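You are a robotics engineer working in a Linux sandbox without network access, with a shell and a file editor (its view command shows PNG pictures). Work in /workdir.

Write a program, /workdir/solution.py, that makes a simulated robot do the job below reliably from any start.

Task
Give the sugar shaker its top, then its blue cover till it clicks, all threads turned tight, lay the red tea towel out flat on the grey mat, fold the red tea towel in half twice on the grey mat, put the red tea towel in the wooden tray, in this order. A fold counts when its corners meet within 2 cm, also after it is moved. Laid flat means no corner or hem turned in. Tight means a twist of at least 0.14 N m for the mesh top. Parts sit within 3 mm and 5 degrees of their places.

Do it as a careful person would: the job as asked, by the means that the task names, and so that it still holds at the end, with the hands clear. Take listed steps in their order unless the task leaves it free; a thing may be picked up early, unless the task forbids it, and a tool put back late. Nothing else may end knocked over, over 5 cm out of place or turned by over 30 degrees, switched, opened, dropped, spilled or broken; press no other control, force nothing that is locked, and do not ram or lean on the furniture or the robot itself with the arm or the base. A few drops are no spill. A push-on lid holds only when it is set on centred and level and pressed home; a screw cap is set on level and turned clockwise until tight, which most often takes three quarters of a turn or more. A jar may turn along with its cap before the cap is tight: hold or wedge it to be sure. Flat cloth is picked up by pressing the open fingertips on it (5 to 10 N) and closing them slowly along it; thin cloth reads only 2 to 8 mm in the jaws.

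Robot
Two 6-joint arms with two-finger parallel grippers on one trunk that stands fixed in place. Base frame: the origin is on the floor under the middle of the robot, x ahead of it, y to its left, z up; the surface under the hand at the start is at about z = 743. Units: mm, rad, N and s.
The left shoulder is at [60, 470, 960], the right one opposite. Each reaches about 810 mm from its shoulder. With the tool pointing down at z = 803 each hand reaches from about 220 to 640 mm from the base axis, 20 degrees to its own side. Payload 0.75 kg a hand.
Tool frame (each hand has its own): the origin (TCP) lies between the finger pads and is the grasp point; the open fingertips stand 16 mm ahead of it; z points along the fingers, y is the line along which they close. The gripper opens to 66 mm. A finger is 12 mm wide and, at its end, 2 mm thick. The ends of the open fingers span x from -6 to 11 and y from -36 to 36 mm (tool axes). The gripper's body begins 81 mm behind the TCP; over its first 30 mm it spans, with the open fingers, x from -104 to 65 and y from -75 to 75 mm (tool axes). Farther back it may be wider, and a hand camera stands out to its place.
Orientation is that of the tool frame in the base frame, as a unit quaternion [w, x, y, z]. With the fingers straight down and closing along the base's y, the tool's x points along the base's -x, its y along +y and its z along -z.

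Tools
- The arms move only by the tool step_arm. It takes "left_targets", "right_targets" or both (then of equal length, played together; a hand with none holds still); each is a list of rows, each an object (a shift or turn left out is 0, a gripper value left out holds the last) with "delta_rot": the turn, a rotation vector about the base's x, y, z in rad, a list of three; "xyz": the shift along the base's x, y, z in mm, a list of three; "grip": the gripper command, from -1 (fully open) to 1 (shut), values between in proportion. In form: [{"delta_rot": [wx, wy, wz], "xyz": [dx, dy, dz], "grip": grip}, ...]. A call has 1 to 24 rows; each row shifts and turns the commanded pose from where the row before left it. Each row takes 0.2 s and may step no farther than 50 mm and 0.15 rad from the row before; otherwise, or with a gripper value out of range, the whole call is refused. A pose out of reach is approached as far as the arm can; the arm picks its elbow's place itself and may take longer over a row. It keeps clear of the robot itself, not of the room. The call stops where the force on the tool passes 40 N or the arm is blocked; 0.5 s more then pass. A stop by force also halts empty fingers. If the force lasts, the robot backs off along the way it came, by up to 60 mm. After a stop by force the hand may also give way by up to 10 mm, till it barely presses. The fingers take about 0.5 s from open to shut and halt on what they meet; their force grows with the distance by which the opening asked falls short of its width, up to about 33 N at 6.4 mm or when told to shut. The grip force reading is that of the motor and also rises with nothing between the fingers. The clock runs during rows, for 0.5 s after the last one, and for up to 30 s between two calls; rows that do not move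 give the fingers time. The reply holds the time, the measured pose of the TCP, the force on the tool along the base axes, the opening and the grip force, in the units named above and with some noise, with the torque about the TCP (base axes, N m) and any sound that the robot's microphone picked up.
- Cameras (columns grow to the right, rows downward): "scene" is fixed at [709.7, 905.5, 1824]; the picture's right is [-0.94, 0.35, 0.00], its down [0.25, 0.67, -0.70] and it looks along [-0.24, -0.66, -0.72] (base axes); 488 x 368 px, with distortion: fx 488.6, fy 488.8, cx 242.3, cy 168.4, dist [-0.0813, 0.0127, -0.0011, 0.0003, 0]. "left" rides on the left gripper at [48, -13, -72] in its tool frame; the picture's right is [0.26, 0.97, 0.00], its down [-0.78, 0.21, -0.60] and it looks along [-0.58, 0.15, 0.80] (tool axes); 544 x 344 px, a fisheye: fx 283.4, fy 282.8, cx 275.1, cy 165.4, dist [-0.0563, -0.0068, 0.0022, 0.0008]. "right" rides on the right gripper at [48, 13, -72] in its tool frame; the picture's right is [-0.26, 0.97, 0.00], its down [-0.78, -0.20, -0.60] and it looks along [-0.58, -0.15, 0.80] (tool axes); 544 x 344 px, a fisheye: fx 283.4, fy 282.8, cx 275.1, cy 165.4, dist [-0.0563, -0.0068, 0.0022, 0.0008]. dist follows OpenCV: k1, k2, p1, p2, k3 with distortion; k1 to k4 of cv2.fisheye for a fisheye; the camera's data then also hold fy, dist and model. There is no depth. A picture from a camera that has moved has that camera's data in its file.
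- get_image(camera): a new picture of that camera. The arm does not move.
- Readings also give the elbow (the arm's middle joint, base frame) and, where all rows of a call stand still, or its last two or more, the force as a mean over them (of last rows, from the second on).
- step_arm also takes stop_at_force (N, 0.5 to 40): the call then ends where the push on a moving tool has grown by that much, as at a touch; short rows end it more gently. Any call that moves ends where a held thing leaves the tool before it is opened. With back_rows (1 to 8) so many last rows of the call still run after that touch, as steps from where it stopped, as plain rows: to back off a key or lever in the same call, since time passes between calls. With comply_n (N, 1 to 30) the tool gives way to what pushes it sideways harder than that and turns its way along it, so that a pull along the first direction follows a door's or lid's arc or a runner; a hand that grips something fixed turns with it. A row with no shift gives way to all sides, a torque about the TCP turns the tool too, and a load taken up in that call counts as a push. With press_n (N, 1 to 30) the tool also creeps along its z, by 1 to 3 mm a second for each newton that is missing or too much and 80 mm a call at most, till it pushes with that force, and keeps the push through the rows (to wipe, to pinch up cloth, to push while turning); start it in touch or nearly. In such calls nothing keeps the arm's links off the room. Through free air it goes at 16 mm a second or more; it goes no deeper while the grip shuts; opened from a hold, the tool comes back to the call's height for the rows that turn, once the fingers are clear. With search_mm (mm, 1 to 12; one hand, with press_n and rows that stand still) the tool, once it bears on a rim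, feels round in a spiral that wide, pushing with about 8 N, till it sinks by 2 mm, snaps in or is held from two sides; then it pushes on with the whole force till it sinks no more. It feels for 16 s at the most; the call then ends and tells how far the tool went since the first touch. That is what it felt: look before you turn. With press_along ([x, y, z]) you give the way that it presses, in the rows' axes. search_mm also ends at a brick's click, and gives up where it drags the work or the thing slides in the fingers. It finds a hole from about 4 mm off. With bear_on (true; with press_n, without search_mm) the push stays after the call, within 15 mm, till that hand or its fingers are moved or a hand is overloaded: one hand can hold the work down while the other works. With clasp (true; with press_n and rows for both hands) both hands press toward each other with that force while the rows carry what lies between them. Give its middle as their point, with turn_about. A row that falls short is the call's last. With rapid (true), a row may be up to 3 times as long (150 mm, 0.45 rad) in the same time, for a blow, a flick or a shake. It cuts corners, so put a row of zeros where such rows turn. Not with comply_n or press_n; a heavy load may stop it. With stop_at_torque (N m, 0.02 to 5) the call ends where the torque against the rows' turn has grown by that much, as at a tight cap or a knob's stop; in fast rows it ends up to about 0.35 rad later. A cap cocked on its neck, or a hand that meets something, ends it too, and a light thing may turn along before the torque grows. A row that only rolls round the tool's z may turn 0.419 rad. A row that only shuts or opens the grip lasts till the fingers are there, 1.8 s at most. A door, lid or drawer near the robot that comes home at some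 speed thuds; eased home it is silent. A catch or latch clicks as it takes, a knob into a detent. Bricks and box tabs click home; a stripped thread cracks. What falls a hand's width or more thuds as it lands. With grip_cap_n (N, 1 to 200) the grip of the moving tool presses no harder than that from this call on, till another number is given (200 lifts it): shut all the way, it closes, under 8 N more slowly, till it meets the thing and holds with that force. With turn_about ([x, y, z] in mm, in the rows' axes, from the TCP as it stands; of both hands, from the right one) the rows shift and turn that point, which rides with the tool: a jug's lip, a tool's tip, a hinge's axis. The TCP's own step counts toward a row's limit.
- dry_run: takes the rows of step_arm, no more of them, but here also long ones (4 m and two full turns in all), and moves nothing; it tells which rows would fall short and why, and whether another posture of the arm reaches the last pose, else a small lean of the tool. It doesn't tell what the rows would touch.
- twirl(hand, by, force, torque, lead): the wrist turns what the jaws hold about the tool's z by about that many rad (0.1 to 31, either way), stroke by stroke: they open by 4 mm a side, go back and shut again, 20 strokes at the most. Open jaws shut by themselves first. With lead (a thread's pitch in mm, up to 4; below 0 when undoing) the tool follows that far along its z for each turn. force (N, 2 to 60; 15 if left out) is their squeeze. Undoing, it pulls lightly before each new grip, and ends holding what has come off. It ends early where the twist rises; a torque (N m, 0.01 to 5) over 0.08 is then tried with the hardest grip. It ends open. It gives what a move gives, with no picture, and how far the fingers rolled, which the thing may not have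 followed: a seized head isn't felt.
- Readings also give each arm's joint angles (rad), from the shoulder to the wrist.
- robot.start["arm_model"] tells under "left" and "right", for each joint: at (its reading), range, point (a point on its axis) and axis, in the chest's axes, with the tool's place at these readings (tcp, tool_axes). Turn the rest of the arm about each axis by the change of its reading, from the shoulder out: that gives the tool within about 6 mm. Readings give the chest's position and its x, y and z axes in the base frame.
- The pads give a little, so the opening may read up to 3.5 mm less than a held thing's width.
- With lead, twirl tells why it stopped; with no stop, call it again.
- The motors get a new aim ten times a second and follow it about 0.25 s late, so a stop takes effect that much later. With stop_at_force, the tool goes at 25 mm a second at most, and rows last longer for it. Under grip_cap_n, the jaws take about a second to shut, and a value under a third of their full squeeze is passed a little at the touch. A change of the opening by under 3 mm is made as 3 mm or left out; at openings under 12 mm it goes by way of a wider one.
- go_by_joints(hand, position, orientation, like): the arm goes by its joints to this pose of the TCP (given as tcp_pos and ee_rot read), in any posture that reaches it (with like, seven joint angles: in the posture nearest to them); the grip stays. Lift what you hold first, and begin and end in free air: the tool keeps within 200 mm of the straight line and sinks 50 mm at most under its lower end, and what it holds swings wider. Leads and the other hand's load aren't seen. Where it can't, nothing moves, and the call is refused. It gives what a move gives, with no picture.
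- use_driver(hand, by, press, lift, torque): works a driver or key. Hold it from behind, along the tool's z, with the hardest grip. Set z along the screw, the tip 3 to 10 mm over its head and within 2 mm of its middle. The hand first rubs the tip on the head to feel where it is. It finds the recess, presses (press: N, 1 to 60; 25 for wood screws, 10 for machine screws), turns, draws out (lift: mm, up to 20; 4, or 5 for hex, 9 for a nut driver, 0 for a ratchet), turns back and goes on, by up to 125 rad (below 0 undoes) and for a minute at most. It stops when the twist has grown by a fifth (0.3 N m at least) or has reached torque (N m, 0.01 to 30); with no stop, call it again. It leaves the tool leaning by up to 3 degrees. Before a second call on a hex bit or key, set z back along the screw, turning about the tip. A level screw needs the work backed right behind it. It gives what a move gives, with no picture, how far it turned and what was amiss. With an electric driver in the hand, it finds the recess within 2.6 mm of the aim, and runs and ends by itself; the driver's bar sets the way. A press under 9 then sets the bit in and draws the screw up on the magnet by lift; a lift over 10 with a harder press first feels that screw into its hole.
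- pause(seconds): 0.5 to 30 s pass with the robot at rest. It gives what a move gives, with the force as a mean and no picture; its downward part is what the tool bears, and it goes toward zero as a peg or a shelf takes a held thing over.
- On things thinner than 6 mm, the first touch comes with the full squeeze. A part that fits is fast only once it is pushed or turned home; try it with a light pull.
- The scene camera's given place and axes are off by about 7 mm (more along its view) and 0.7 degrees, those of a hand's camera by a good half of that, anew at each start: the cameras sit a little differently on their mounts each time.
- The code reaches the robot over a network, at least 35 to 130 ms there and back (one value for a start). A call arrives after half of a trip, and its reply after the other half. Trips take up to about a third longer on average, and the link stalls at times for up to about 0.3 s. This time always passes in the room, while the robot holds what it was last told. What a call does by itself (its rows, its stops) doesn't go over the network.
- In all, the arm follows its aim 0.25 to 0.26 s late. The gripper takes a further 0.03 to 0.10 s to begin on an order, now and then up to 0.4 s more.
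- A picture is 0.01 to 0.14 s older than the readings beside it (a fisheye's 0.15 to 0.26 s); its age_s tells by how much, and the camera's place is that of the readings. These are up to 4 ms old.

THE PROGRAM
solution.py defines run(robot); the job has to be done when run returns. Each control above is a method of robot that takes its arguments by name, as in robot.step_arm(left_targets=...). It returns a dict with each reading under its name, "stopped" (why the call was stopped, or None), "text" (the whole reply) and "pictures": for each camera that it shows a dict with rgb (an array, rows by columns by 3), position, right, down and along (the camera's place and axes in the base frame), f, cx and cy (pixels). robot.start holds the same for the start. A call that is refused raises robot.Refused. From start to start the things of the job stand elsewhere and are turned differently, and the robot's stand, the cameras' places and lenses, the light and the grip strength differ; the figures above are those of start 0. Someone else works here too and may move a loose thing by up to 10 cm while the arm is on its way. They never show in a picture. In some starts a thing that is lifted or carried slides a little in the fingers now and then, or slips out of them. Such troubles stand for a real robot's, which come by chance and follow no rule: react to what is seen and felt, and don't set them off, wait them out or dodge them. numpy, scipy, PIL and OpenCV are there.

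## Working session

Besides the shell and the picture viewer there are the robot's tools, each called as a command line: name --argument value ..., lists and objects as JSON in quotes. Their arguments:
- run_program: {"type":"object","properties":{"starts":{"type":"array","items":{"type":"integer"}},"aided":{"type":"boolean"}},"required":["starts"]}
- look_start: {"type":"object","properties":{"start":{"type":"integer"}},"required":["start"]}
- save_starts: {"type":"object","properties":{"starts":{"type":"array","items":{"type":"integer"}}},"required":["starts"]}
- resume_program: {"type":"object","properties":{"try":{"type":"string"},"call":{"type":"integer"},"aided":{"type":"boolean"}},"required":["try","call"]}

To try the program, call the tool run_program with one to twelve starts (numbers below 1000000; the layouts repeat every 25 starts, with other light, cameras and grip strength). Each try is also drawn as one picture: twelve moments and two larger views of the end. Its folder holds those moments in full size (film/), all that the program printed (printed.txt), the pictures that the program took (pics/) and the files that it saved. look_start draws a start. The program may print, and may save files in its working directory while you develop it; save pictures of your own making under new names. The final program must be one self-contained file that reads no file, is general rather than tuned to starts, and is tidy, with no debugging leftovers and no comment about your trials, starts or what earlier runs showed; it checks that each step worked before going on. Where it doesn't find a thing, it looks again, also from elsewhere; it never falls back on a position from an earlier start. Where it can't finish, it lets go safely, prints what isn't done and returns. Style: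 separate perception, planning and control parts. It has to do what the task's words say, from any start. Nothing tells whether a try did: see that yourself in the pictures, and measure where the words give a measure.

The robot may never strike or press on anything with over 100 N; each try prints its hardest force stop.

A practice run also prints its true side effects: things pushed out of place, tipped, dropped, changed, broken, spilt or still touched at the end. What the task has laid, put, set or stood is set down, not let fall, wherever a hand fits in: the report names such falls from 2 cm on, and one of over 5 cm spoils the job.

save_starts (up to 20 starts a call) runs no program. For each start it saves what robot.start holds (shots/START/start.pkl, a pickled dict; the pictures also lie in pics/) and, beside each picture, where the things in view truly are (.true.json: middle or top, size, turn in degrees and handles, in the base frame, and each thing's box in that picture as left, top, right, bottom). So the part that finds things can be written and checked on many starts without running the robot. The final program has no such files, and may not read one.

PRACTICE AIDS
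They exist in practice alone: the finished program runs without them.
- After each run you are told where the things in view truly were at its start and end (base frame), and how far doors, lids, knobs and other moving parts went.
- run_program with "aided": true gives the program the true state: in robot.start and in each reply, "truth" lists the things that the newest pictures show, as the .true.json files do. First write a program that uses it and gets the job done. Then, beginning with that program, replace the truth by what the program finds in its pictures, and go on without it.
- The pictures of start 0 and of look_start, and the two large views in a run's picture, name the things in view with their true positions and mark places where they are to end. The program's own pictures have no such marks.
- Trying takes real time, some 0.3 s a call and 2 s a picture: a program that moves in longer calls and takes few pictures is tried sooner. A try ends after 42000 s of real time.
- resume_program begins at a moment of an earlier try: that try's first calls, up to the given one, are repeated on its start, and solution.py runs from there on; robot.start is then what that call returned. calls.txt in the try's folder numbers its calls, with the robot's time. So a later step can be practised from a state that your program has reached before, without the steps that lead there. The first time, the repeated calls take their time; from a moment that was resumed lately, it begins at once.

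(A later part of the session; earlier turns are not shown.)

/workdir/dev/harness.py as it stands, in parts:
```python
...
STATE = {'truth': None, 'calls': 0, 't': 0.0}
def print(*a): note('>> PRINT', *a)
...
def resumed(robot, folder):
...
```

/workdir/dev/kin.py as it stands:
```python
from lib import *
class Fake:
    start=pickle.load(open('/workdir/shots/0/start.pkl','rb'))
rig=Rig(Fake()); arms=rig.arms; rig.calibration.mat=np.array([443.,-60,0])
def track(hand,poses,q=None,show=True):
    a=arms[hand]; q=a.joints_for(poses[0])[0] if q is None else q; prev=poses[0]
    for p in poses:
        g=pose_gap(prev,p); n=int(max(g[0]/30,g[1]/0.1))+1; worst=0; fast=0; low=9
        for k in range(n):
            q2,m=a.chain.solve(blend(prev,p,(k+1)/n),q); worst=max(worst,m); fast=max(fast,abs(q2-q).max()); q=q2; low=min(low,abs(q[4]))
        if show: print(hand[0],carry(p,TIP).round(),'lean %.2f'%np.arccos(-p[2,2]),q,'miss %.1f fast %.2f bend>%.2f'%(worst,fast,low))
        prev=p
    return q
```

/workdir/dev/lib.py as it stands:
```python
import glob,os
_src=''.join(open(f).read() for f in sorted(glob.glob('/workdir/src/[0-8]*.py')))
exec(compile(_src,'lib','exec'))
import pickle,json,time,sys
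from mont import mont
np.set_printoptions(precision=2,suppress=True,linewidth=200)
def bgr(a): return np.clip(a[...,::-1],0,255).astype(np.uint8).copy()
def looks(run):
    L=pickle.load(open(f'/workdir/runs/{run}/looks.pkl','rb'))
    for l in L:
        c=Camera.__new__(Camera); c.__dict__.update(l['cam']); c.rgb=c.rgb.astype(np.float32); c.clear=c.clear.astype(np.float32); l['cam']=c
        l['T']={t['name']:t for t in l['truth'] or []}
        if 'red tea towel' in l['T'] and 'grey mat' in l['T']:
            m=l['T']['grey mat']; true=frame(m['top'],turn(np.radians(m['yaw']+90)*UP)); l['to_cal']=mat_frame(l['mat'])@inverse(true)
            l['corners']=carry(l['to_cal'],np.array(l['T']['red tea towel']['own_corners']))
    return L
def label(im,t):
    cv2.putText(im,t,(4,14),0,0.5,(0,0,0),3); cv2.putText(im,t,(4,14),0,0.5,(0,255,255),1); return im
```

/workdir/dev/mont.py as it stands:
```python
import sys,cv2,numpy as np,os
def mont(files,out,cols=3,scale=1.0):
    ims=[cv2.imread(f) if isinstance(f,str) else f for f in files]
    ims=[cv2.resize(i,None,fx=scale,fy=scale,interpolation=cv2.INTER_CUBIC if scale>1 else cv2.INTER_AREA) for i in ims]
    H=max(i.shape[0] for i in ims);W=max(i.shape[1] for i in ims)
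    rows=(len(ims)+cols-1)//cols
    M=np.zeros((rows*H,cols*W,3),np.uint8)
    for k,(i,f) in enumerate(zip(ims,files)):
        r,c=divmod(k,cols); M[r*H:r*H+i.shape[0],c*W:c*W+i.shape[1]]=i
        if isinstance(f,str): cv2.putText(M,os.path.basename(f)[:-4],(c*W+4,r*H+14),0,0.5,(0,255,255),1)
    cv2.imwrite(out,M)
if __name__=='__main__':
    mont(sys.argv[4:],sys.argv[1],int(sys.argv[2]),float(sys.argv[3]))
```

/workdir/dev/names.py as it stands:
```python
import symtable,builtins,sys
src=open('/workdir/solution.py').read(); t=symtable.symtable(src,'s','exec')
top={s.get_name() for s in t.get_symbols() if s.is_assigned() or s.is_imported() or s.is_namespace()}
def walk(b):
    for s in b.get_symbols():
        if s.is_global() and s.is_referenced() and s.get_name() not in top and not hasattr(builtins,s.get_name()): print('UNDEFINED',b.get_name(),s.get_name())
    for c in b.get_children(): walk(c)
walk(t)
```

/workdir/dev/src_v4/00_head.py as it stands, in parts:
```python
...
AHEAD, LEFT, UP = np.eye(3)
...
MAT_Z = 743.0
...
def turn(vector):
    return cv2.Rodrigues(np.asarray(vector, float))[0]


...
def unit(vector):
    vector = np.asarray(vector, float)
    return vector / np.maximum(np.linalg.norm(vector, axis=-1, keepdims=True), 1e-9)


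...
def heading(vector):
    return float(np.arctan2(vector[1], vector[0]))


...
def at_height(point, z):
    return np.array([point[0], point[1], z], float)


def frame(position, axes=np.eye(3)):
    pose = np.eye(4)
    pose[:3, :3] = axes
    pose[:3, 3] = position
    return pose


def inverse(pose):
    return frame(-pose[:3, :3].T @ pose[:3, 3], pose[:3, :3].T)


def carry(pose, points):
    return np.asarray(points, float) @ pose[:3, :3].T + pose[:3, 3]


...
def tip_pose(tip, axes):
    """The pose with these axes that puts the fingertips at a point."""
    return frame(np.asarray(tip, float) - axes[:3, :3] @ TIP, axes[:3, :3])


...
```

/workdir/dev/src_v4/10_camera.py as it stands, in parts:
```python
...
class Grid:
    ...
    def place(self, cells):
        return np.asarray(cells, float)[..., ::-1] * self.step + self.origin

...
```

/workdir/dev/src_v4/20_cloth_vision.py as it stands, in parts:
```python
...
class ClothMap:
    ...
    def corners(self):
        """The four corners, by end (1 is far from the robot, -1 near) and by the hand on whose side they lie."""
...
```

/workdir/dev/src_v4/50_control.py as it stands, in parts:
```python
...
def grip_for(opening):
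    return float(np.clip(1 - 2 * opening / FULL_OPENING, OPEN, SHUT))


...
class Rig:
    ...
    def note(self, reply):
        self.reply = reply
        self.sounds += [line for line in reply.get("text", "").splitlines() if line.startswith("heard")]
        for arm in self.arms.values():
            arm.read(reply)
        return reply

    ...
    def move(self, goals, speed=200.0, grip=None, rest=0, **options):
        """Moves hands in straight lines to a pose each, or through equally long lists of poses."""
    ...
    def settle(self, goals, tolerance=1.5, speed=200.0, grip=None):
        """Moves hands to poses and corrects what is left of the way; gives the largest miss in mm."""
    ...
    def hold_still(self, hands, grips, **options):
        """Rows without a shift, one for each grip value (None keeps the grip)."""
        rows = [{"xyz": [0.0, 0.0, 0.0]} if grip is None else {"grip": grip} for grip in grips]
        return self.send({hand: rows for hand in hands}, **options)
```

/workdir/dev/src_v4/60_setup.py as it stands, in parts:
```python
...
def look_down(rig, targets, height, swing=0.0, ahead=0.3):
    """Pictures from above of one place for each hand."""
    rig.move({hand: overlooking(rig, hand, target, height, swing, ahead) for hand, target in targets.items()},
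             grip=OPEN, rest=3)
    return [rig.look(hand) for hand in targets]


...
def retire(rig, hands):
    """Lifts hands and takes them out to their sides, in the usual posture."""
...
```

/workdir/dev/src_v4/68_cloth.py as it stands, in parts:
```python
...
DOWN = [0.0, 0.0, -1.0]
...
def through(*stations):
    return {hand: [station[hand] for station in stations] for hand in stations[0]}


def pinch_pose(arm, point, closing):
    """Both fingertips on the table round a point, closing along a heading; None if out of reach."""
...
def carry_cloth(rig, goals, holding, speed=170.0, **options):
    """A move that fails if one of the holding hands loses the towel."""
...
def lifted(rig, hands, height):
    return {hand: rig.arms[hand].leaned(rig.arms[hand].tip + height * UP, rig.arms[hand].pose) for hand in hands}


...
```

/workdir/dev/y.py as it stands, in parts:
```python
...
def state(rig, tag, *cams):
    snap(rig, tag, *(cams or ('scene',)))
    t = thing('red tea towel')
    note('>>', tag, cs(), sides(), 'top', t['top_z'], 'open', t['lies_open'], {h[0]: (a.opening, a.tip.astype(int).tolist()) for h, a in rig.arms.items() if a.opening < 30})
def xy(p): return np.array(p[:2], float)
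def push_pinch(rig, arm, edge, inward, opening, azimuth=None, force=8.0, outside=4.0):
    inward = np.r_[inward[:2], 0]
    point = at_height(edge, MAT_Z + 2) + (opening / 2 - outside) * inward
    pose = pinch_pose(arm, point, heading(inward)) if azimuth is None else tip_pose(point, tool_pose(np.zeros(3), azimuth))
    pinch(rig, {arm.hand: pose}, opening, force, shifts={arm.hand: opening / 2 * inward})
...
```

```bash
cd /workdir && cat src/20_cloth_vision.py dev/harness.py dev/hooks.py dev/x8.py dev/y.py dev/y1.py dev/build.sh dev/g.sh dev/b.sh
```

```text
# ======================================================================================
# Perception: the towel
# ======================================================================================

def redness(camera):
    """How far each pixel's hue lies toward the towel's red; about 0 for the table, the mat and the wood."""
    red, green, blue = np.log(cv2.GaussianBlur(camera.rgb, (0, 0), 0.7) + 10.0).transpose(2, 0, 1)
    hue = red + blue - 2 * green
    plain = (np.abs(hue) < 0.09) & (green > np.log(80.0))
    hue = hue - (np.median(hue[plain]) if plain.any() else 0.0)
    return np.where((red > green + 0.05) & (red > np.log(45.0)), hue, 0.0).astype(np.float32)


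Corner = collections.namedtuple("Corner", "tip inward bluntness")


class ClothMap:
    """The towel's footprint; nearer cameras count far more."""

    STEP = 1.5

    def __init__(self, cameras, z=MAT_Z + 2):
        self.grid = Grid(TABLE_AREA, self.STEP)
        points = np.dstack([self.grid.xy, np.full(self.grid.xy.shape[:2], z)])
        votes = np.zeros(points.shape[:2])
        for camera in cameras:
            pixels, nearness = camera.project(points), (200 / length(points - camera.position)) ** 6
            valid, hue = camera.sees(pixels), sample(redness(camera), pixels)
            red = cv2.morphologyEx((hue > 0.1).astype(np.uint8), cv2.MORPH_OPEN, disc(1)) & valid
            cloth = cv2.morphologyEx(red, cv2.MORPH_CLOSE, disc(7))
            votes += cv2.erode(valid.astype(np.uint8), disc(3)) * nearness * (2.0 * cloth - 1)
        contours = cv2.findContours((votes > 0).astype(np.uint8), cv2.RETR_EXTERNAL, cv2.CHAIN_APPROX_NONE)[0]
        if not contours:
            raise Failure("the red towel is not in sight")
        contour = max(contours, key=cv2.contourArea)
        self.mask = cv2.drawContours(np.zeros(votes.shape, np.uint8), [contour], 0, 1, -1)
        beside_bare = cv2.dilate((votes < 0).astype(np.uint8), disc(2))[contour[:, 0, 1], contour[:, 0, 0]] > 0
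        self.outline = self.grid.place(contour[beside_bare, 0])
        self.area = self.mask.sum() * self.STEP ** 2
        self.depths = cv2.distanceTransform(self.mask, cv2.DIST_L2, 5) * self.STEP

    @property
    def centre(self):
        return self.grid.xy[self.mask > 0].mean(0)

    def depth(self, points):
        """How far inside the footprint these points lie."""
        return sample(self.depths, self.grid.cell(points))

    def dent(self, place, size):
        """How far the outline reaches into a rectangle at the most."""
        inside = np.abs((self.outline - place[:2, 3]) @ place[:2, :2])
        return np.min(size / 2 - inside, axis=1).max()

    def corner(self, near, inward, within=70.0):
        """The outline's tip near a point, the direction that halves it, and its gap to where its hems would meet."""
        close = self.outline[length(self.outline - near[:2]) < within]
        if len(close) < 20:
            raise Failure("a corner of the towel is not where it was expected")
        inward, bluntness = unit(inward[:2]), within
        for _ in range(3):
            reach = close @ inward
            tip = close[reach < reach.min() + 2].mean(0)
            offsets = self.outline - tip
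            ring, side = np.abs(length(offsets) - 50) < 25, offsets @ [-inward[1], inward[0]]
            hems = [offsets[ring & (sign * side > 0)].astype(np.float32) for sign in (1, -1)]
            if min(map(len, hems)) < 10:
                break
            lines = np.array([cv2.fitLine(hem, cv2.DIST_HUBER, 0, 0.01, 0.01).reshape(2, 2) for hem in hems])
            along = lines[:, 0] * np.sign(np.sum(lines[:, 0] * lines[:, 1], 1))[:, None]
            normals = along[:, ::-1] * [1, -1]
            meeting = np.linalg.lstsq(normals, np.sum(normals * lines[:, 1], 1), rcond=None)[0]
            inward, bluntness = unit(along.sum(0) + 0.01 * inward), length(offsets - meeting).min()
        return Corner(tip, inward, bluntness)

    def corners(self):
        """The four corners, by end (1 is far from the robot, -1 near) and by the hand on whose side they lie."""
        box = cv2.boxPoints(cv2.minAreaRect(self.grid.xy[self.mask > 0].astype(np.float32)))
        corners = {}
        for end, hand in itertools.product((1, -1), HANDS):
            index = np.argmax((box - box.mean(0)) @ [end / np.ptp(box[:, 0]), SIDE[hand] / np.ptp(box[:, 1])])
            sides = unit(box[[index - 1, index - 3]] - box[index])
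            corners[end, hand] = self.corner(box[index], sides.sum(0), 90.0)
        return corners


def fit_rectangle(corners, size):
    """The frame of the rectangle of this size that fits four corners best, and how far each lies off its place."""
    tips = np.array([at_height(corner.tip, MAT_Z) for corner in corners.values()])
    ideal = np.array([[end * size[0] / 2, SIDE[hand] * size[1] / 2, 0.0] for end, hand in corners])
    place = frame(tips.mean(0), turn(np.arctan2(np.cross(ideal, tips)[:, 2].sum(), np.sum(ideal * tips)) * UP))
    return place, dict(zip(corners, length(carry(place, ideal) - tips)))


def side_lengths(corners):
    """Of four corners: the lengths of the two sides that lead away from the robot, and of the two others."""
    return (np.array([length(corners[1, hand].tip - corners[-1, hand].tip) for hand in HANDS]),
            np.array([length(corners[end, "left"].tip - corners[end, "right"].tip) for end in (1, -1)]))


def stripes_along(camera, start, end, inward):
    """The share of the pattern's contrast, in a band inside a hem, that stays the same along that hem."""
    shade, best = np.log(camera.rgb[..., 1] + 10), 0.0
    for slant in np.linspace(-12, 12, 7):
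        line = np.linspace(start - slant * inward, end + slant * inward, 60)
        band = line[:, None] + np.arange(8.0, 66.0, 2.0)[:, None] * inward
        pixels = camera.project(np.dstack([band, np.full(band.shape[:2], MAT_Z + 5)]))
        values, valid = sample(shade, pixels), camera.sees(pixels)
        if valid.mean() > 0.5:
            values = (values - values[valid].mean()) * valid
            best = max(best, np.var(values.mean(0)) / (np.var(values) + 1e-9) / valid.mean())
    return best


def lowest_tip(camera, grip):
    """A guess at the lowest point of the towel that hangs from the grip and its width just above, or None."""
    step, across = 1.5, unit(np.cross(grip - camera.position, UP))
    drop, side = np.meshgrid(np.arange(0.0, grip[2] - MAT_Z, step), np.arange(-180.0, 180.0, step), indexing="ij")
    points = grip + side[..., None] * across - drop[..., None] * UP
    pixels = camera.project(points)
    valid = camera.sees(pixels)
    red = cv2.morphologyEx((valid & (sample(redness(camera), pixels) > 0.1)).astype(np.uint8), cv2.MORPH_OPEN,
                           np.ones((3, 1), np.uint8))
    _, labels, stats, _ = cv2.connectedComponentsWithStats(cv2.morphologyEx(red, cv2.MORPH_CLOSE, disc(5)))
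    towel = (labels > 0) & (stats[labels, cv2.CC_STAT_AREA] > 400)
    if not towel.any():
        return None
    rows, columns = np.nonzero(towel)
    row, column = rows.max(), int(np.median(columns[rows >= rows.max() - 1]))
    if row + 5 > len(valid) or not valid[row:row + 5, max(column - 4, 0):column + 5].all():
        return None
    _, parts = cv2.connectedComponents(towel[max(row - 17, 0):row + 1].astype(np.uint8))
    own = parts[-1][towel[row]][0]
    return points[row, column], step * np.sum(parts[0] == own)


def meeting_point(eyes, guesses):
    """The point nearest to the lines of sight from the eyes through the guesses, as low as the lowest line passes."""
    eyes, guesses = np.array(eyes), np.array(guesses)
    rays, distances = unit(guesses - eyes), length(guesses - eyes)
    weights = (np.eye(3) - 0.999 * rays[:, :, None] * rays[:, None]) / distances[:, None, None] ** 2
    point = np.linalg.solve(weights.sum(0), np.einsum("nij,nj->i", weights, guesses))
    return at_height(point, np.min(eyes[:, 2] + rays[:, 2] * length(point - eyes)))


def sheet_heading(headings, widths):
    """The heading of an upright sheet that looks this wide along these headings."""
    candidates = np.radians(np.arange(0.0, 180.0, 3.0))
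    shown = np.abs(np.sin(np.array(headings) - candidates[:, None]))
    return candidates[np.argmax(shown @ widths / length(shown))]


# ======================================================================================
# Perception: the tray
# ======================================================================================

def spot_tray(cameras, step):
    """The frame of the middle of the tray's floor, with x along its length, or None."""
    grid = Grid(TABLE_AREA, step)
    votes = np.zeros(grid.xy.shape[:2])
    for camera in cameras:
        colours, valid = grid.view(camera, TRAY_RIM_Z)
        red, green, blue = np.log((colours + 5) / table_white(camera)).transpose(2, 0, 1)
        wood = (green - blue > 0.15) & (red - green > 0.05) & (red - green < 1.5 * (green - blue)) & (red > -1.5)
        votes += valid * (2.0 * wood - 1)
    votes = np.clip(votes, -1, 1)
    x, y, angle, score = best_rectangle(grid, votes, -votes, TRAY_SIZE, 15.0, np.radians(np.arange(-44, 45, 2)))
    return frame([x, y, TRAY_FLOOR_Z], turn(angle * UP)) if score > 0.4 else None

# ---------------------------------------------------------------- development harness
import pickle, time, traceback, os, sys
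np.set_printoptions(precision=1, suppress=True, linewidth=200)
LOOKS = []
LOGF = open('log.txt', 'w')
STATE = {'truth': None, 'calls': 0, 't': 0.0}
def print(*a): note('>> PRINT', *a)
def note(*a):
    LOGF.write(' '.join(map(str, (f"[{STATE['calls']} {STATE['t']:.0f}s]", *a))) + '\n'); LOGF.flush()
def thing(name):
    return [t for t in STATE['truth'] if t['name'] == name][0]
def brief():
    out = []
    for t in STATE['truth'] or []:
        if t['name'] == 'red tea towel':
            out.append(f"towel own {np.array(t['own_corners']).astype(int).tolist()} top {t['top_z']} open {t['lies_open']}")
        elif t['name'] in ('shaker can', 'mesh top', 'blue cover'):
            out.append(f"{t['name'].split()[1]} {np.array(t['centre']).astype(int).tolist()} y{t['yaw']:.0f} t{t['tilt']}")
    return ' | '.join(out)
class Spy:
    def __init__(self, robot):
        self._r = robot; self.start = robot.start; self.Refused = robot.Refused
        STATE['truth'] = robot.start.get('truth')
    def __getattr__(self, name):
        f = getattr(self._r, name)
        def call(**kw):
            t0 = time.time()
            r = f(**kw)
            STATE['calls'] += 1; STATE['t'] = r.get('time_s', STATE['t'])
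            if r.get('truth'):
                old = {t['name']: t for t in STATE['truth'] or []}; old.update({t['name']: t for t in r['truth']}); STATE['truth'] = list(old.values())
            if name != 'get_image':
                extra = [l for l in r['text'].split('\n') if not l.startswith(('time_s', 'left_', 'right_', 'chest', 'left joints', 'right joints'))]
                opts = {k: v for k, v in kw.items() if not k.endswith('targets')}
                hands = [h for h in HANDS if h + '_targets' in kw or kw.get('hand') == h or name == 'pause']
                note('   .', name, opts or '', [len(kw[k]) for k in kw if k.endswith('targets')], f'{time.time()-t0:.1f}s', *[f"{h[0]} p{r[h+'_tcp_pos']} F{r[h+'_wrist_force']} M{r[h+'_moment']} w{r[h+'_grip_width']} g{r[h+'_grasp_force']}" for h in hands if h+'_tcp_pos' in r], *extra, r['stopped'] and 'STOP:' + r['stopped'] or '')
            return r
        return call
def caller():
    f = sys._getframe(2)
    while f.f_code.co_name.startswith('<') or f.f_code.co_name in ('look_down', 'g'): f = f.f_back
    return f.f_code.co_name
_look = Rig.look
def _logged_look(self, name, **kw):
    c = _look(self, name, **kw)
    d = copy.copy(c).__dict__.copy(); d['rgb'] = c.rgb.astype(np.uint8); d['clear'] = c.clear > 0.5
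    LOOKS.append(dict(name=name, cam=d, truth=STATE['truth'], call=STATE['calls'], tag=STATE.get('tag') or caller(), mat=self.calibration.mat.copy(),
                      poses={h: a.pose for h, a in self.arms.items()}, opening={h: a.opening for h, a in self.arms.items()}))
    note('look', len(LOOKS) - 1, name, LOOKS[-1]['tag'], brief())
    return c
Rig.look = _logged_look
def snap(rig, tag, *names):
    STATE['tag'] = tag
    out = [rig.look(n) for n in names]
    STATE['tag'] = ''
    return out
def save_cal(rig):
    c = rig.calibration
    pickle.dump(dict(start={k: v for k, v in rig.robot.start.items() if k != 'pictures'} | {'pictures': {k: dict(v) for k, v in rig.robot.start['pictures'].items()}},
                     offsets=c.offsets, mounts=c.mounts, mat=c.mat), open('cal.pkl', 'wb'))
    note('cal', c.mat, c.offsets['left'] * 1000, c.offsets['right'] * 1000, c.mounts['left'][:3], c.mounts['right'][:3])
def resumed(robot, folder):
    d = pickle.load(open(f'/workdir/runs/{folder}/cal.pkl', 'rb'))
    robot.start = d['start']; rig = Rig(robot); c = rig.calibration
    c.offsets, c.mounts, c.mat = d['offsets'], d['mounts'], d['mat']
    rig.pause()
    for a in rig.arms.values():
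        _, axes, points = a.chain.links(a.joints)
        a.lead = np.clip(-np.array([0.008, 0.0125, 0.009, 0, 0.02, 0]) * np.r_[np.cross(axes[:3], points[4] - points[:3]) @ a.force / 1000, axes[3:] @ a.moment], -0.025, 0.025)
    save_cal(rig)
    return rig
def run(robot):
    try:
        experiment(Spy(robot))
    except BaseException as e:
        note(traceback.format_exc()); sys.stdout.write('EXC ' + repr(e)[:200] + '\n')
    finally:
        pickle.dump(LOOKS, open('looks.pkl', 'wb'))
def variant():
    import re
    return int(re.search(r'start(\d+)', os.getcwd()).group(1))
RIG = []
def to_cal(points):
    m = thing('grey mat'); true = frame(m['top'], turn(np.radians(m['yaw'] + 90) * UP))
    return carry(mat_frame(RIG[-1].calibration.mat) @ inverse(true), points)
_init = Rig.__init__
def _kept(self, robot): _init(self, robot); RIG.append(self)
Rig.__init__ = _kept
def corners():
    return to_cal(np.array(thing('red tea towel')['own_corners'], float))
def cs(): return corners().astype(int).tolist()
def hook(name, after=None):
    f = globals()[name]
    def g(*a, **k):
        try:
            r = f(*a, **k)
        except Failure as e:
            note('>> <', name, 'FAILED', e); raise
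        note('>> <', name, after(r, *a) if after else '')
        return r
    globals()[name] = g
def grips(rig, look=True):
    if look and STATE['truth']: snap(rig, 'truth', 'scene')
    out = []
    for h, a in rig.arms.items():
        if a.opening < 30:
            d = length(corners() - a.tip) if STATE['truth'] else np.zeros(1)
            out.append(f"{h[0]}:w{a.opening} tip{a.tip.astype(int)} c{d.argmin()}@{d.min():.0f}")
    return ' '.join(out)
def run_number():
    import re
    return int(re.search(r'/(\d+)_[^/]*$', os.getcwd()).group(1))
def tell(rig, tag, *cams):
    snap(rig, tag, *(cams or ('scene',)))
    t = thing('red tea towel')
    note('>>', tag, cs(), 'top', t['top_z'], 'open', t['lies_open'], grips(rig, False))
def named_corners():
    c = corners(); m = c.mean(0)
    return {(f, h): int(np.argmax((c - m)[:, 0] * (1 if f == 'far' else -1) + (c - m)[:, 1] * SIDE[h])) for f in ('far', 'near') for h in HANDS}
V = open('/workdir/dev/variant').read().split()
def spread4():
    c = corners(); return max(length(a - b) for a in c for b in c).round(1)
def pairs():
    c = corners(); return (c[0] - c[1]).round().tolist(), (c[3] - c[2]).round().tolist()
def sides():
    c = corners(); return length(c - np.roll(c, -1, 0)).round().astype(int).tolist()
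def finger_pose(point, axes, opening):
    s = -np.sign(axes[2, 1]) or 1.0
    return frame(np.asarray(point, float) - axes[:3, :3] @ (TIP + [0, s * opening / 2, 0]), axes[:3, :3])
hook('pinch', lambda r, rig, poses, *a: f"aim {[carry(p, TIP).astype(int) for p in poses.values()]} lean {[round(float(np.arccos(-p[2,2])),2) for p in poses.values()]} {grips(rig)}")
hook('catch_lowest_corner', lambda r, rig, *a: f"span {r:.0f} {grips(rig)}")
def RIDGE_HEIGHT(): return (8.0, 12.0)[variant() % 2]
def CREASE_TILT(): return (0.0, 0.15)[variant() // 2 % 2]
CREASE_OPENING = (52.0, 40.0)[variant() // 4 % 2]
def ctext(c): return [(k.tip.round().astype(int).tolist(), round(float(k.bluntness))) for k in c.values()]
def truth_line():
    t = thing('red tea towel'); return f"TRUE {cs()} {sides()} top {t['top_z']} open {t['lies_open']} spread {spread4()}"
_corners = ClothMap.corners
def _logged_corners(self):
    try: c = _corners(self)
    except Failure: note('>> SURVEY failed', truth_line()); raise
    place, misses = fit_rectangle(c, TOWEL_SIZE)
    extra = f"miss {max(misses.values()):.0f} dent {self.dent(place, TOWEL_SIZE):.0f}" if self.area > 80000 else ''
    note('>> SURVEY', extra, [round(float(k.bluntness)) for k in c.values()], [x.round().tolist() for x in side_lengths(c)], truth_line()); return c
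ClothMap.corners = _logged_corners
hook('flaps', lambda r, cam, *a: f"{ {h: round(float(v), 2) for h, v in r[1].items()} }")
hook('lay_diagonal', lambda r, rig, *a: (snap(rig, 'diagonal', 'left', 'right'), '')[1])
hook('take_strip_middle', lambda r, rig, *a: (snap(rig, 'ridge', 'right'), grips(rig, False) + truth_line())[1])
hook('take_crease', lambda r, rig, *a: (snap(rig, 'crease', 'right'), grips(rig, False) + truth_line())[1])
hook('put_towel_down')
_carry = carry_cloth
def carry_cloth(rig, goals, holding, **k):
    who = sys._getframe(1).f_code.co_name
    _carry(rig, goals, holding, **k)
    if who in ('fold_across', 'put_in_tray', 'lay_packet'):
        snap(rig, 'hang', 'scene'); note('>>   carried', grips(rig, False), truth_line())
_note = Rig.note
def _limited(self, reply):
    if STATE['t'] > LIMIT: raise KeyboardInterrupt('time')
    return _note(self, reply)
Rig.note = _limited
LIMIT = 480
def towel(rig):
    c = spread_towel(rig); note('>> FLAT')
    c = fold_lengthwise(rig, c); note('>> STRIP')
    c = fold_across(rig, c); note('>> PACKET')
    for k in range(3):
        c = put_in_tray(rig, c); note('>> TRAY')
def experiment(robot):
    rig = Rig(robot); calibrate(rig); save_cal(rig)
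    persist(rig, lambda count: towel(rig), 5, put_towel_down)
def RIDGE_HEIGHT(): return 8
def CREASE_TILT(): return 0
def state(rig, tag, *cams):
    snap(rig, tag, *(cams or ('scene',)))
    t = thing('red tea towel')
    note('>>', tag, cs(), sides(), 'top', t['top_z'], 'open', t['lies_open'], {h[0]: (a.opening, a.tip.astype(int).tolist()) for h, a in rig.arms.items() if a.opening < 30})
def xy(p): return np.array(p[:2], float)
def push_pinch(rig, arm, edge, inward, opening, azimuth=None, force=8.0, outside=4.0):
    inward = np.r_[inward[:2], 0]
    point = at_height(edge, MAT_Z + 2) + (opening / 2 - outside) * inward
    pose = pinch_pose(arm, point, heading(inward)) if azimuth is None else tip_pose(point, tool_pose(np.zeros(3), azimuth))
    pinch(rig, {arm.hand: pose}, opening, force, shifts={arm.hand: opening / 2 * inward})
def zigzag(rig, opening, release):
    R = rig.arms['right']; retire(rig, ['left']); c = corners()
    r, l = xy(c[:2].mean(0)), xy(c[2:].mean(0))
    if r[1] > l[1]: r, l = l, r
    along = unit(l - r); near = np.array([-along[1], along[0]])
    rise(rig, ['right'], 860.0)
    rig.move({'right': [tool_pose(at_height(r + 68 * near, 860), a) for a in (1.0, 2.0, heading(near))]})
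    push_pinch(rig, R, r + 68 * near, along, opening, heading(near))
    state(rig, 'pinched', 'right')
    place = mat_frame(rig.calibration.mat) @ frame([-175 + 45, -150, 0]); reach = 410 - opening + 4; top = reach - 205
    def st(x, h, y=0.0, tilt=0.0, az=0.0): return {'right': place @ tip_pose([x, y, h], frame(np.zeros(3), turn(az * UP) @ turn(tilt * LEFT)) @ facing('right', np.zeros(3), 0.0))}
    def t(x, h, **k):
        for tilt in np.arange(0, 1.3, 0.1):
            s = st(x, h, tilt=-tilt, **k)
            if R.reaches(s['right']): return s
        raise Failure(f'reach {x} {h}')
    carry_cloth(rig, through({'right': shifted(R.pose, [0, 15, 100])}, t(20, 260, az=1.2), t(-10, 340, az=0.5), t(-85, 350)), ['right'], speed=150.0, rest=3)
    state(rig, 'hung')
    carry_cloth(rig, through(t(-88, 260), t(0, 260), t(150, 260), t(225, 150)), ['right'], speed=130.0, rest=2)
    state(rig, 'half', 'scene', 'right')
    carry_cloth(rig, through(t(205 - top * 0.3, top * 0.93), t(205 - top * 0.62, top * 0.7)), ['right'], speed=100.0, rest=2)
    state(rig, 'back', 'scene', 'right')
    c = carry(inverse(place), corners()); free = c[np.argsort(c[:, 2])[:2]].mean(0); note('>> free', free)
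    x, y = free[0] + opening - 4, free[1] + 68
    carry_cloth(rig, through(t(x + 15, 55, y=y), t(x, 20, y=y)), ['right'], speed=80.0)
    rig.settle(t(x, 6, y=y), tolerance=2.5, speed=60.0)
    state(rig, 'down', 'right')
    release(rig, R, -place[:3, 0], opening)
def release(rig, arm, outward, opening):
    slide_fingers(rig, {arm.hand: opening / 2 * outward}, 4.0, opening + 4, 2.0, 8)
    state(rig, 'opened', arm.hand)
    rig.move(lifted(rig, [arm.hand], 80.0), speed=120.0, rest=2)
    state(rig, 'released', arm.hand)
def tilted(inward, tilt, azimuth=None):
    inward = np.r_[inward[:2], 0]
    if azimuth is None:
        azimuth = heading(inward) + np.pi / 2
        if np.cos(azimuth) < 0: azimuth += np.pi
    return frame(np.zeros(3), turn(tilt * np.cross(inward, UP))) @ tool_pose(np.zeros(3), azimuth)
def scoop(rig, jobs, opening=40.0, force=5.0, depth=25.0):
    """jobs: hand -> (edge point, inward, tilt)"""
    poses = {h: finger_pose(at_height(xy(e) - 10 * i[:2], MAT_Z + 1), tilted(i, t), opening) for h, (e, i, t) in jobs.items()}
    hands = list(jobs)
    rig.move({h: shifted(p, 50 * UP) for h, p in poses.items()}, grip=grip_for(opening))
    rig.settle({h: shifted(p, 12 * UP) for h, p in poses.items()}, tolerance=2.5, speed=120.0)
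    rig.move(poses, speed=60.0)
    rig.hold_still(hands, [None] * 3, press_n=force, press_along=DOWN)
    state(rig, 'ready', *hands)
    slide_fingers(rig, {h: (depth + 10) * np.r_[j[1][:2], 0] for h, j in jobs.items()}, opening, opening, force, 8)
    state(rig, 'slid', *hands)
    shifts = {h: -opening / 2 * np.sign(p[2, 1]) * p[:3, 1] for h, p in poses.items()}
    rig.send({h: [{'xyz': (s / 6).tolist(), 'grip': grip_for(o)} for o in np.linspace(opening, 0, 7)[1:]] + [{'xyz': [0, 0, 0]}] * 3 for h, s in shifts.items()})
    state(rig, 'closed', *hands)
def zip_ridge(rig, opening, insets, first=4.0, jaw=34.0, height=5.0, width=None):
    R = rig.arms['right']; retire(rig, ['left']); c = corners()
    r, l = xy(c[:2].mean(0)), xy(c[2:].mean(0))
    if r[1] > l[1]: r, l = l, r
    along = unit(l - r); near = np.array([-along[1], along[0]])
    cloth = ClothMap(look_down(rig, {'right': (r + l) / 2 + 100 * near}, 200.0))
    rel = cloth.outline - (r + l) / 2; edge = np.median((rel @ near)[(abs(rel @ along) < 35) & (rel @ near > 60)])
    crease = (r + l) / 2 + edge * near; note('>> width', edge)
    pinch(rig, {'right': pinch_pose(R, crease - first * near, heading(along))}, opening, 8.0)
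    state(rig, 'zip', 'right')
    axes, floor = R.pose, R.tip[2]
    for inset in insets:
        rig.move({'right': shifted(R.pose, 10 * UP)}, speed=60.0)
        rig.hold_still(['right'], [grip_for(jaw)])
        rig.settle({'right': R.leaned(at_height(crease - inset * near, floor + height), axes)}, tolerance=2.5, speed=60.0)
        state(rig, 'zip', 'right')
        rig.hold_still(['right'], [SHUT, None])
        state(rig, 'zip', 'right')
def lay_standing(rig, arm, place, finish, least_lean=0.0):
    def station(x, height, tilt=0.0): return {arm.hand: crosswise(arm, place, [x, 0.0, height], tilt, least_lean)}
    carry_cloth(rig, through(station(BEFORE_TABLE, 218.0), station(BEFORE_TABLE, 105.0), station(-70.0, 68.0),
                             station(finish - 40, 45.0), station(finish - 8, 22.0)), [arm.hand], speed=130.0)
    rig.settle(station(finish, 4.0), tolerance=3.0, speed=60.0)
    state(rig, 'down', 'right')
    rig.hold_still([arm.hand], [grip_for(24.0)])
    rig.move(station(finish, 70.0), speed=80.0, rest=2)
    state(rig, 'released', 'right')
def experiment(robot):
    rig = resumed(robot, '041_start11'); state(rig, 'start'); R = rig.arms['right']
    zip_ridge(rig, 62.0, (26, 48, 68))
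    carry_cloth(rig, lifted(rig, ['right'], 212.0), ['right'], speed=120.0, rest=2)
    state(rig, 'hung')
    lay_standing(rig, R, packet_place(rig), 62.0)
    STATE['tag'] = 'packet'; look_down(rig, {'right': corners().mean(0) + [100, -60, 0]}, 200.0); state(rig, 'packet')
#!/bin/bash
cd /workdir
if [ -z "$1" ]; then cat src/*.py > solution.py; else cat src/[0-8]*.py dev/harness.py $(for n in "$@"; do echo dev/$n.py; done) > solution.py; fi
python3 dev/names.py && date
#!/bin/bash
# g.sh run pattern
cd /workdir; grep -E "${2:->>|closed|capped|Error|STOP|reach|FAIL}" runs/$1/log.txt | sed 's/np.float64//g; s/array//g; s/\.0\b//g' | cut -c1-${3:-260}
#!/bin/bash
# brief log: b.sh run starts...
r=$1; shift
for s in "$@"; do echo "== $s"; /workdir/dev/g.sh ${r}_start$s '>>|STOP' 600 | grep -vE "note\(|lay_diagonal|flaps|put_towel_down|FAILED" | sed -E 's/>> //; s/< //; s/catch_lowest_corner/catch/; s/aim .*lean \[[^]]*\] //; s/tip\[[^]]*\] //g; s/TRUE \[\[.*\]\] \[/[/; s/step_arm .*STOP:stopped in row [0-9]+/STOP/; s/PRINT Setback: /!! /; s/, /,/g; s/^\[([0-9]+) [0-9]+s\]/\1/' | cut -c1-${W:-130}; done
```

```bash
cd /workdir && dev/g.sh 045_start11 '>>|cal' 220 | head -5; dev/g.sh 043_start11 '>>' 260; cat dev/k12.py dev/sh2.py dev/tops.py; for s in 0 6 11 13; do grep -m1 " cal " runs/041_start$s/log.txt | cut -c1-60; done;  grep -m1 " cal " runs/040_start8/log.txt | cut -c1-60
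```

```text
[1 217s] cal [449.8 -61.2  -0. ] [ 27.4   1.7  -5.  -56.6 -45.6 -17.4] [-45.7   2.8 -15.4 103.3  21.1 -20.4] [-1.2 -1.9 -0.9] [-1.3  1.5 -2.3]
[2 217s] >> start [[447, -246, 744], [446, -245, 746], [455, 165, 745], [453, 167, 744]] [2, 411, 3, 414] top 752 open 0.51 {}
[6 223s] >> width 129.98381090465963
[14 241s] >> < pinch aim [([324, -37, 745])] lean [0] r:w2.6 tip[326 -34 744] c1@226
[15 241s] >> zip [[431, -235, 744], [430, -234, 746], [446, 160, 745], [444, 163, 744]] [2, 396, 4, 400] top 763 open 0.48 {'r': (2.6, [326, -34, 744])}
[2 217s] >> start [[447, -246, 744], [446, -245, 746], [455, 165, 745], [453, 167, 744]] [2, 411, 3, 414] top 752 open 0.51 {}
[13 235s] >> < pinch aim [([ 379, -226,  745])] lean [0] r:w2.4 tip[ 380 -204  746] c0@49
[14 235s] >> pinched [[417, -235, 755], [422, -229, 761], [456, 163, 745], [454, 165, 744]] [10, 395, 3, 403] top 778 open 0.47 {'r': (2.4, [380, -204, 746])}
[16 240s] >> hung [[226, -259, 1112], [227, -272, 1112], [295, -249, 745], [297, -248, 744]] [13, 374, 2, 375] top 1127 open 0.11 {'r': (2.4, [233, -204, 1097])}
[19 245s] >> half [[528, -265, 903], [527, -279, 906], [318, -254, 744], [307, -254, 744]] [14, 266, 11, 272] top 922 open 0.3 {'r': (2.4, [539, -214, 889])}
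[22 248s] >> back [[413, -262, 873], [412, -274, 878], [318, -254, 744], [307, -254, 744]] [13, 165, 11, 167] top 889 open 0.26 {'r': (2.4, [422, -210, 859])}
[22 248s] >> free [ -4.5 -45.    1. ]
[25 252s] >> down [[331, -222, 768], [344, -235, 780], [318, -261, 744], [308, -261, 744]] [22, 51, 10, 51] top 780 open 0.25 {'r': (2.4, [353, -186, 748])}
[28 255s] >> opened [[305, -222, 768], [313, -243, 765], [308, -262, 744], [297, -263, 744]] [23, 29, 11, 48] top 783 open 0.25 {}
[30 257s] >> released [[293, -231, 752], [304, -248, 756], [307, -263, 744], [296, -264, 744]] [21, 19, 11, 34] top 780 open 0.25 {}
[33 259s] >> packet [[293, -231, 752], [304, -248, 756], [307, -263, 744], [296, -264, 744]] [21, 19, 11, 34] top 780 open 0.25 {}
from k4 import *
import k4
lib.slide_fingers=lambda *a,**k:None
Rig.roll=lambda *a,**k:None
def flook(self,name,**k): return types.SimpleNamespace(position=(self.arms[name].pose@self.calibration.seats[name])[:3,3])
Rig.look=flook
WORST=[0]
def fake_move(self,goals,speed=200.,grip=None,rest=0,**o):
    for h,g in goals.items():
        a=self.arms[h]; P=[a.pose]+(g if isinstance(g,list) else [g]); q=a.joints; worst=0
        for p0,p1 in zip(P,P[1:]):
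            gp=pose_gap(p0,p1); n=int(max(gp[0]/30,gp[1]/0.1))+1
            for k in range(n):
                q,m=a.chain.solve(blend(p0,p1,(k+1)/n),q); worst=max(worst,m)
        a.joints=q; a.reading=a.chain.pose(q)
        WORST.append(worst if h!=holder or worst>20 else 0)
    return {'stopped':None}
Rig.move=fake_move
for holder,roll,drop in (('left',0.,300.),('left',0.,220.),('right',3.,470.),('left',3.,470.)):
  for off in ((0,0),(50,50),(-50,-50),(50,-50),(-50,50)):
    out=[]
    for sheet in (0.,0.4,0.8,1.2,1.6,2.0,2.4,2.8):
      def tipf(cam,g):
          az=heading(arms[holder].pose[:3,2]); return (arms[holder].tip+turn(az*UP)@np.array([off[0],off[1],-drop]),20.)
      lib.lowest_tip=tipf; lib.sheet_heading=lambda *a:sheet
      put(holder,hanging(holder,1.5,0)); 
      if roll: put(holder,side_by_side(390,0,1100,300,0.3)[holder]); rig.move({holder:[half_hanging(arms[holder],roll,HANG_POINT),hanging(holder,1.5,roll)]})
      c=other(holder); put(c,facing(c,[390,SIDE[c]*300,1080],0.6) if roll else rest_pose(c))
      del WORST[:]
      try: sp=catch_lowest_corner(rig,holder,roll,drop); bring_level(rig,holder,roll,sp); hand_over(rig,holder,3.0)
      except Failure as f: print(f)
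      out.append('%d@%d'%(max(WORST),np.argmax(WORST)) if max(WORST)>1 else '.')
    print(holder,drop,off,out)
from lib import *
# sh2.py cols scale run:idx,idx ... 
ims=[]
for a in sys.argv[3:]:
    run,sel=a.split(':'); L=looks(run); idx=[]
    for t in sel.split(','):
        if t.lstrip('-').isdigit(): idx.append(int(t)%len(L))
        elif '..' in t: idx+=list(range(int(t.split('..')[0]),min(int(t.split('..')[1])+1,len(L))))
        else: idx+=[i for i,l in enumerate(L) if l['tag']==t]
    for i in idx:
        l=L[i]; im=bgr(l['cam'].rgb)
        if 'corners' in l:
            for k,u in enumerate(l['cam'].project(l['corners'])):
                if abs(u).max()<2000: cv2.circle(im,tuple(u.round().astype(int)),2,(0,255,0),-1); cv2.putText(im,str(k),tuple(u.round().astype(int)+3),0,0.4,(0,255,0),1)
        ims.append(label(im,f"{run[-7:]} {i} {l['name']} {l['tag']} {l['opening'].get(l['name'],'')}"))
mont(ims,'/workdir/view/a.png',int(sys.argv[1]),float(sys.argv[2]))
from lib import *
# tops.py cols mm_per_px run:k,k  (k-th survey)
def top(group,step,area=None,z=745):
    m=group[0]['mat']; g=Grid(area or (m[0]-200,m[0]+180,m[1]-260,m[1]+270),step); best=np.zeros(g.xy.shape[:2]); im=np.zeros(g.xy.shape[:2]+(3,))
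    for l in group:
        a,v=g.view(l['cam'],z); w=v/length(np.dstack([g.xy,np.full(best.shape,z)])-l['cam'].position)
        im[w>best]=a[w>best]; best=np.maximum(best,w)
    im=bgr(im*1.15)
    if 'corners' in group[-1]:
        for k,u in enumerate(g.cell(group[-1]['corners'])): cv2.circle(im,tuple(u.round().astype(int)),2,(0,255,0),-1); cv2.putText(im,str(k),tuple(u.round().astype(int)+3),0,0.45,(0,255,0),1)
    return im
def groups(L,tag):
    out=[]; prev=-9
    for i,l in enumerate(L):
        if l['tag']==tag:
            if i==prev+1 and len(out[-1])<4: out[-1].append(l)
            else: out.append([l])
            prev=i
    return out
def runs(pat): return [p.split('/')[-1] for p in sorted(glob.glob('/workdir/runs/'+pat),key=lambda p:int(p.split('start')[-1]))]
if __name__=='__main__':
  ims=[]
  for a in sys.argv[3:]:
    pat,sel,tag=(a.split(':')+['',''])[:3]
    for run in runs(pat):
        G=groups(looks(run),tag or 'survey')
        for k in (map(int,sel.split(',')) if sel else range(len(G))):
            if -len(G)<=k<len(G): ims.append(label(top(G[k],float(sys.argv[2])),f'{run} {tag} {k}'))
  mont(ims,'/workdir/view/a.png',int(sys.argv[1]),1.0)
[24 24s] cal [443.3 -59.5   0. ] [ 1.2 -4.2  3.3  4.9 -5.1 5
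[24 24s] cal [442.3 -57.2   0. ] [-19.   -1.9   0.1  30.   3
[24 22s] cal [449.8 -61.2  -0. ] [ 27.4   1.7  -5.  -56.6 -4
[24 23s] cal [ 491.5 -112.7   -0. ] [ 19.8   7.  -13.7 -34. 
[24 23s] cal [440.3 -58.2   0. ] [ 20.2   3.9  -2.8 -55.4   
```

```bash
cd /workdir && cat dev/k4.py dev/lib.py; cat > dev/k13.py <<'EOF'
from k4 import *
R=arms['right']
for x in (330,350,380,400):
  for yaw in (0,0.2,0.4,0.6):
    out=[]
    for y in range(40,240,20):
        p=pinch_pose(R,np.array([x,y]),np.pi/2+yaw)
        out.append('  - ' if p is None else '%4.2f'%np.arccos(-p[2,2]))
    print(x,yaw,' '.join(out))
EOF
cd dev && python3 k13.py
```

```text
from kin import *
import types
# offline dry run: perfect tracking, reports misses
def fake_move(self,goals,speed=200.,grip=None,rest=0,**o):
    for h,g in goals.items():
        a=self.arms[h]; P=[a.pose]+(g if isinstance(g,list) else [g]); q=a.joints; worst=0; low=9; fast=0
        for p0,p1 in zip(P,P[1:]):
            gp=pose_gap(p0,p1); n=int(max(gp[0]/30,gp[1]/0.1))+1
            for k in range(n):
                q2,m=a.chain.solve(blend(p0,p1,(k+1)/n),q); fast=max(fast,abs(q2-q).max()); q=q2; worst=max(worst,m); low=min(low,abs(q[4]))
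        a.joints=q; a.reading=a.chain.pose(q)
        if worst>1 or fast>0.5 or VERB: print('  ',sys._getframe(2).f_code.co_name,sys._getframe(1).f_code.co_name,h[0],a.tip.round(),'lean %.2f'%np.arccos(-a.pose[2,2]),q,'miss %.0f fast %.2f bend %.2f'%(worst,fast,low))
    return {'stopped':None}
VERB=len(sys.argv)>1
Rig.move=fake_move; Rig.hold_still=lambda *a,**k:None; Rig.send=lambda *a,**k:None
import lib
lib.holds_cloth=lambda a:True
lib.tauten=lambda rig:372.
def put(h,p): a=arms[h]; a.joints=a.joints_for(p)[0]; a.reading=a.chain.pose(a.joints)
if __name__=='__main__':
 for mat in ([443,-60,0],[443,40,0],[493,-110,0]):
  rig.calibration.mat=np.array(mat,float)
  for keeper in HANDS:
    print(mat,keeper)
    for h in HANDS: put(h,side_by_side(390,0,1100,440,0.3)[h]); arms[h].body_side=-1
    lay_diagonal(rig,450.)
    h=other(keeper); k=arms[keeper].tip; apex=k+[232-28,SIDE[h]*(339-25),0]
    inward=level_direction(-SIDE[h]*np.radians(169))
    rig.move(lifted(rig,[h],80)); rig.move({h:overlooking(rig,h,apex,200.)})
    p=pinch_pose(arms[h],apex,heading(inward)+np.pi/2); print('  pinch lean',np.arccos(-p[2,2])); rig.move({h:p}); arms[h].body_side=np.sign(p[:3,0]@inward)
    lay_by_hem(rig,1); print('  end leans',[np.arccos(-a.pose[2,2]) for a in arms.values()])
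import glob,os
_src=''.join(open(f).read() for f in sorted(glob.glob('/workdir/src/[0-8]*.py')))
exec(compile(_src,'lib','exec'))
import pickle,json,time,sys
from mont import mont
np.set_printoptions(precision=2,suppress=True,linewidth=200)
def bgr(a): return np.clip(a[...,::-1],0,255).astype(np.uint8).copy()
def looks(run):
    L=pickle.load(open(f'/workdir/runs/{run}/looks.pkl','rb'))
    for l in L:
        c=Camera.__new__(Camera); c.__dict__.update(l['cam']); c.rgb=c.rgb.astype(np.float32); c.clear=c.clear.astype(np.float32); l['cam']=c
        l['T']={t['name']:t for t in l['truth'] or []}
        if 'red tea towel' in l['T'] and 'grey mat' in l['T']:
            m=l['T']['grey mat']; true=frame(m['top'],turn(np.radians(m['yaw']+90)*UP)); l['to_cal']=mat_frame(l['mat'])@inverse(true)
            l['corners']=carry(l['to_cal'],np.array(l['T']['red tea towel']['own_corners']))
    return L
def label(im,t):
    cv2.putText(im,t,(4,14),0,0.5,(0,0,0),3); cv2.putText(im,t,(4,14),0,0.5,(0,255,255),1); return im
330 0 0.00 0.10 0.35   -    -    -    -    -    -    - 
330 0.2 0.00 0.10 0.25 0.45   -    -    -    -    -    - 
330 0.4 0.00 0.10 0.20 0.35 0.50   -    -    -    -    - 
330 0.6 0.00 0.05 0.15 0.30 0.40 0.55 0.75   -    -    - 
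350 0 0.00 0.20 0.55   -    -    -    -    -    -    - 
350 0.2 0.05 0.15 0.30 0.55   -    -    -    -    -    - 
350 0.4 0.05 0.15 0.25 0.40 0.55   -    -    -    -    - 
350 0.6 0.05 0.10 0.20 0.35 0.45 0.60   -    -    -    - 
380 0 0.15 0.40   -    -    -    -    -    -    -    - 
380 0.2 0.15 0.25 0.45   -    -    -    -    -    -    - 
380 0.4 0.10 0.20 0.35 0.50 0.70   -    -    -    -    - 
380 0.6 0.10 0.20 0.30 0.40 0.55 0.70   -    -    -    - 
400 0 0.25 0.55   -    -    -    -    -    -    -    - 
400 0.2 0.20 0.35 0.55   -    -    -    -    -    -    - 
400 0.4 0.20 0.30 0.40 0.55   -    -    -    -    -    - 
400 0.6 0.15 0.25 0.35 0.45 0.60   -    -    -    -    - 
```

```bash
cd /workdir && cat >> dev/y.py <<'EOF'
def strip_frame():
    c = corners(); r, l = xy(c[:2].mean(0)), xy(c[2:].mean(0))
    if r[1] > l[1]: r, l = l, r
    along = unit(l - r); near = np.array([-along[1], along[0]])
    return frame(at_height(r + 68 * near, MAT_Z), turn((heading(along) - np.pi / 2) * UP))
def classic(rig, opening=44.0):
    R = rig.arms['right']; retire(rig, ['left']); place = strip_frame(); along = place[:3, 1]
    push_pinch(rig, R, place[:3, 3], along, opening)
    state(rig, 'pinched', 'right')
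    axes = R.pose; flap = opening - 4
    def st(s, h, x=0.0): return {'right': tip_pose(carry(place, [x, s, h]), axes)}
    carry_cloth(rig, through(st(20, 50), st(-110, 130)), ['right'], speed=120.0, rest=2)
    state(rig, 'drawn', 'scene', 'right')
    c = carry(inverse(place), corners()); free = c[np.argsort(-c[:, 1])[:2]].mean(0); note('>> free', free)
    end = free[1] - flap; x = free[0] - 68
    carry_cloth(rig, through(st(end - 220, 160, x / 2), st(end - 150, 160, x), st(end - 60, 95, x)), ['right'], speed=100.0, rest=2)
    state(rig, 'over', 'scene', 'right')
    c = carry(inverse(place), corners()); free = c[np.argsort(c[:, 2])[:2]].mean(0); note('>> free', free)
    end = free[1] - flap; x = free[0] - 68
    carry_cloth(rig, through(st(end - 8, 30, x)), ['right'], speed=80.0)
    rig.settle(st(end, 7, x), tolerance=2.0, speed=50.0)
    state(rig, 'down', 'right')
    rig.move(st(end + 14, 12, x), grip=grip_for(30.0), speed=30.0, rest=2)
    state(rig, 'opened', 'right')
    rig.move(through(st(end + 20, 22, x), st(end + 36, 16, x), st(end + 44, 7, x)), speed=40.0, rest=2)
    state(rig, 'ironed', 'right')
    rig.hold_still(['right'], [None] * 3, press_n=5.0, press_along=DOWN)
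    rig.move(lifted(rig, ['right'], 80.0), speed=120.0, rest=2)
    state(rig, 'released', 'right')
    STATE['tag'] = 'packet'; look_down(rig, {'right': carry(place, [x, end - 30, 0])}, 200.0); state(rig, 'packet')
EOF
cat > dev/y1.py <<'EOF'
def experiment(robot):
    rig = resumed(robot, '041_start11'); state(rig, 'start')
    classic(rig)
EOF
dev/build.sh hooks y y1
```

```text
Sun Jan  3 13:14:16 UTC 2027
```

resume_program --try "041_start11" --call 134 --aided true

```text
start 11: the program ran to its end; ended at 254 s after 33 calls; force stops 0; side effects: none; picture: runs/046_start11/film.png
truly, at the start (base frame, mm): shaker can middle [625.0, -351.0, 781.0], turned -95.0 degrees; mesh top middle [605.0, -514.0, 750.0], turned -123.0 degrees; blue cover middle [568.0, 251.0, 746.0], turned -97.0 degrees; red tea towel middle [428.0, 341.0, 762.0], its own corners [[390.0, 315.0, 742.0], [424.0, 227.0, 741.0], [496.0, 242.0, 770.0], [512.0, 443.0, 741.0]], 26% lying open; grey mat top [443.0, -60.0, 743.0], turned -90.0 degrees; linen tray top [408.0, -452.0, 745.0], turned -91.0 degrees; tea towel middle [68.0, 948.0, 913.0], its own corners [[-46.0, 781.0, 911.0], [-41.0, 783.0, 913.0], [-42.0, 790.0, 914.0], [-42.0, 794.0, 916.0]], 26% lying open; wooden tray middle [408.0, -452.0, 752.0], turned -91.0 degrees
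truly, at the end (base frame, mm): shaker can middle [625.0, -351.0, 781.0], turned -95.0 degrees; mesh top middle [605.0, -514.0, 750.0], turned -123.0 degrees; blue cover middle [568.0, 251.0, 746.0], turned -97.0 degrees; red tea towel middle [382.0, -128.0, 748.0], its own corners [[429.0, -56.0, 776.0], [443.0, -20.0, 750.0], [454.0, -38.0, 745.0], [453.0, -35.0, 744.0]], 26% lying open; grey mat top [443.0, -60.0, 743.0], turned -90.0 degrees; linen tray top [408.0, -452.0, 745.0], turned -91.0 degrees; wooden tray middle [408.0, -452.0, 752.0], turned -91.0 degrees; tea towel middle [68.0, 948.0, 913.0], its own corners [[-46.0, 781.0, 911.0], [-41.0, 783.0, 913.0], [-42.0, 790.0, 914.0], [-42.0, 794.0, 916.0]], 26% lying open
```

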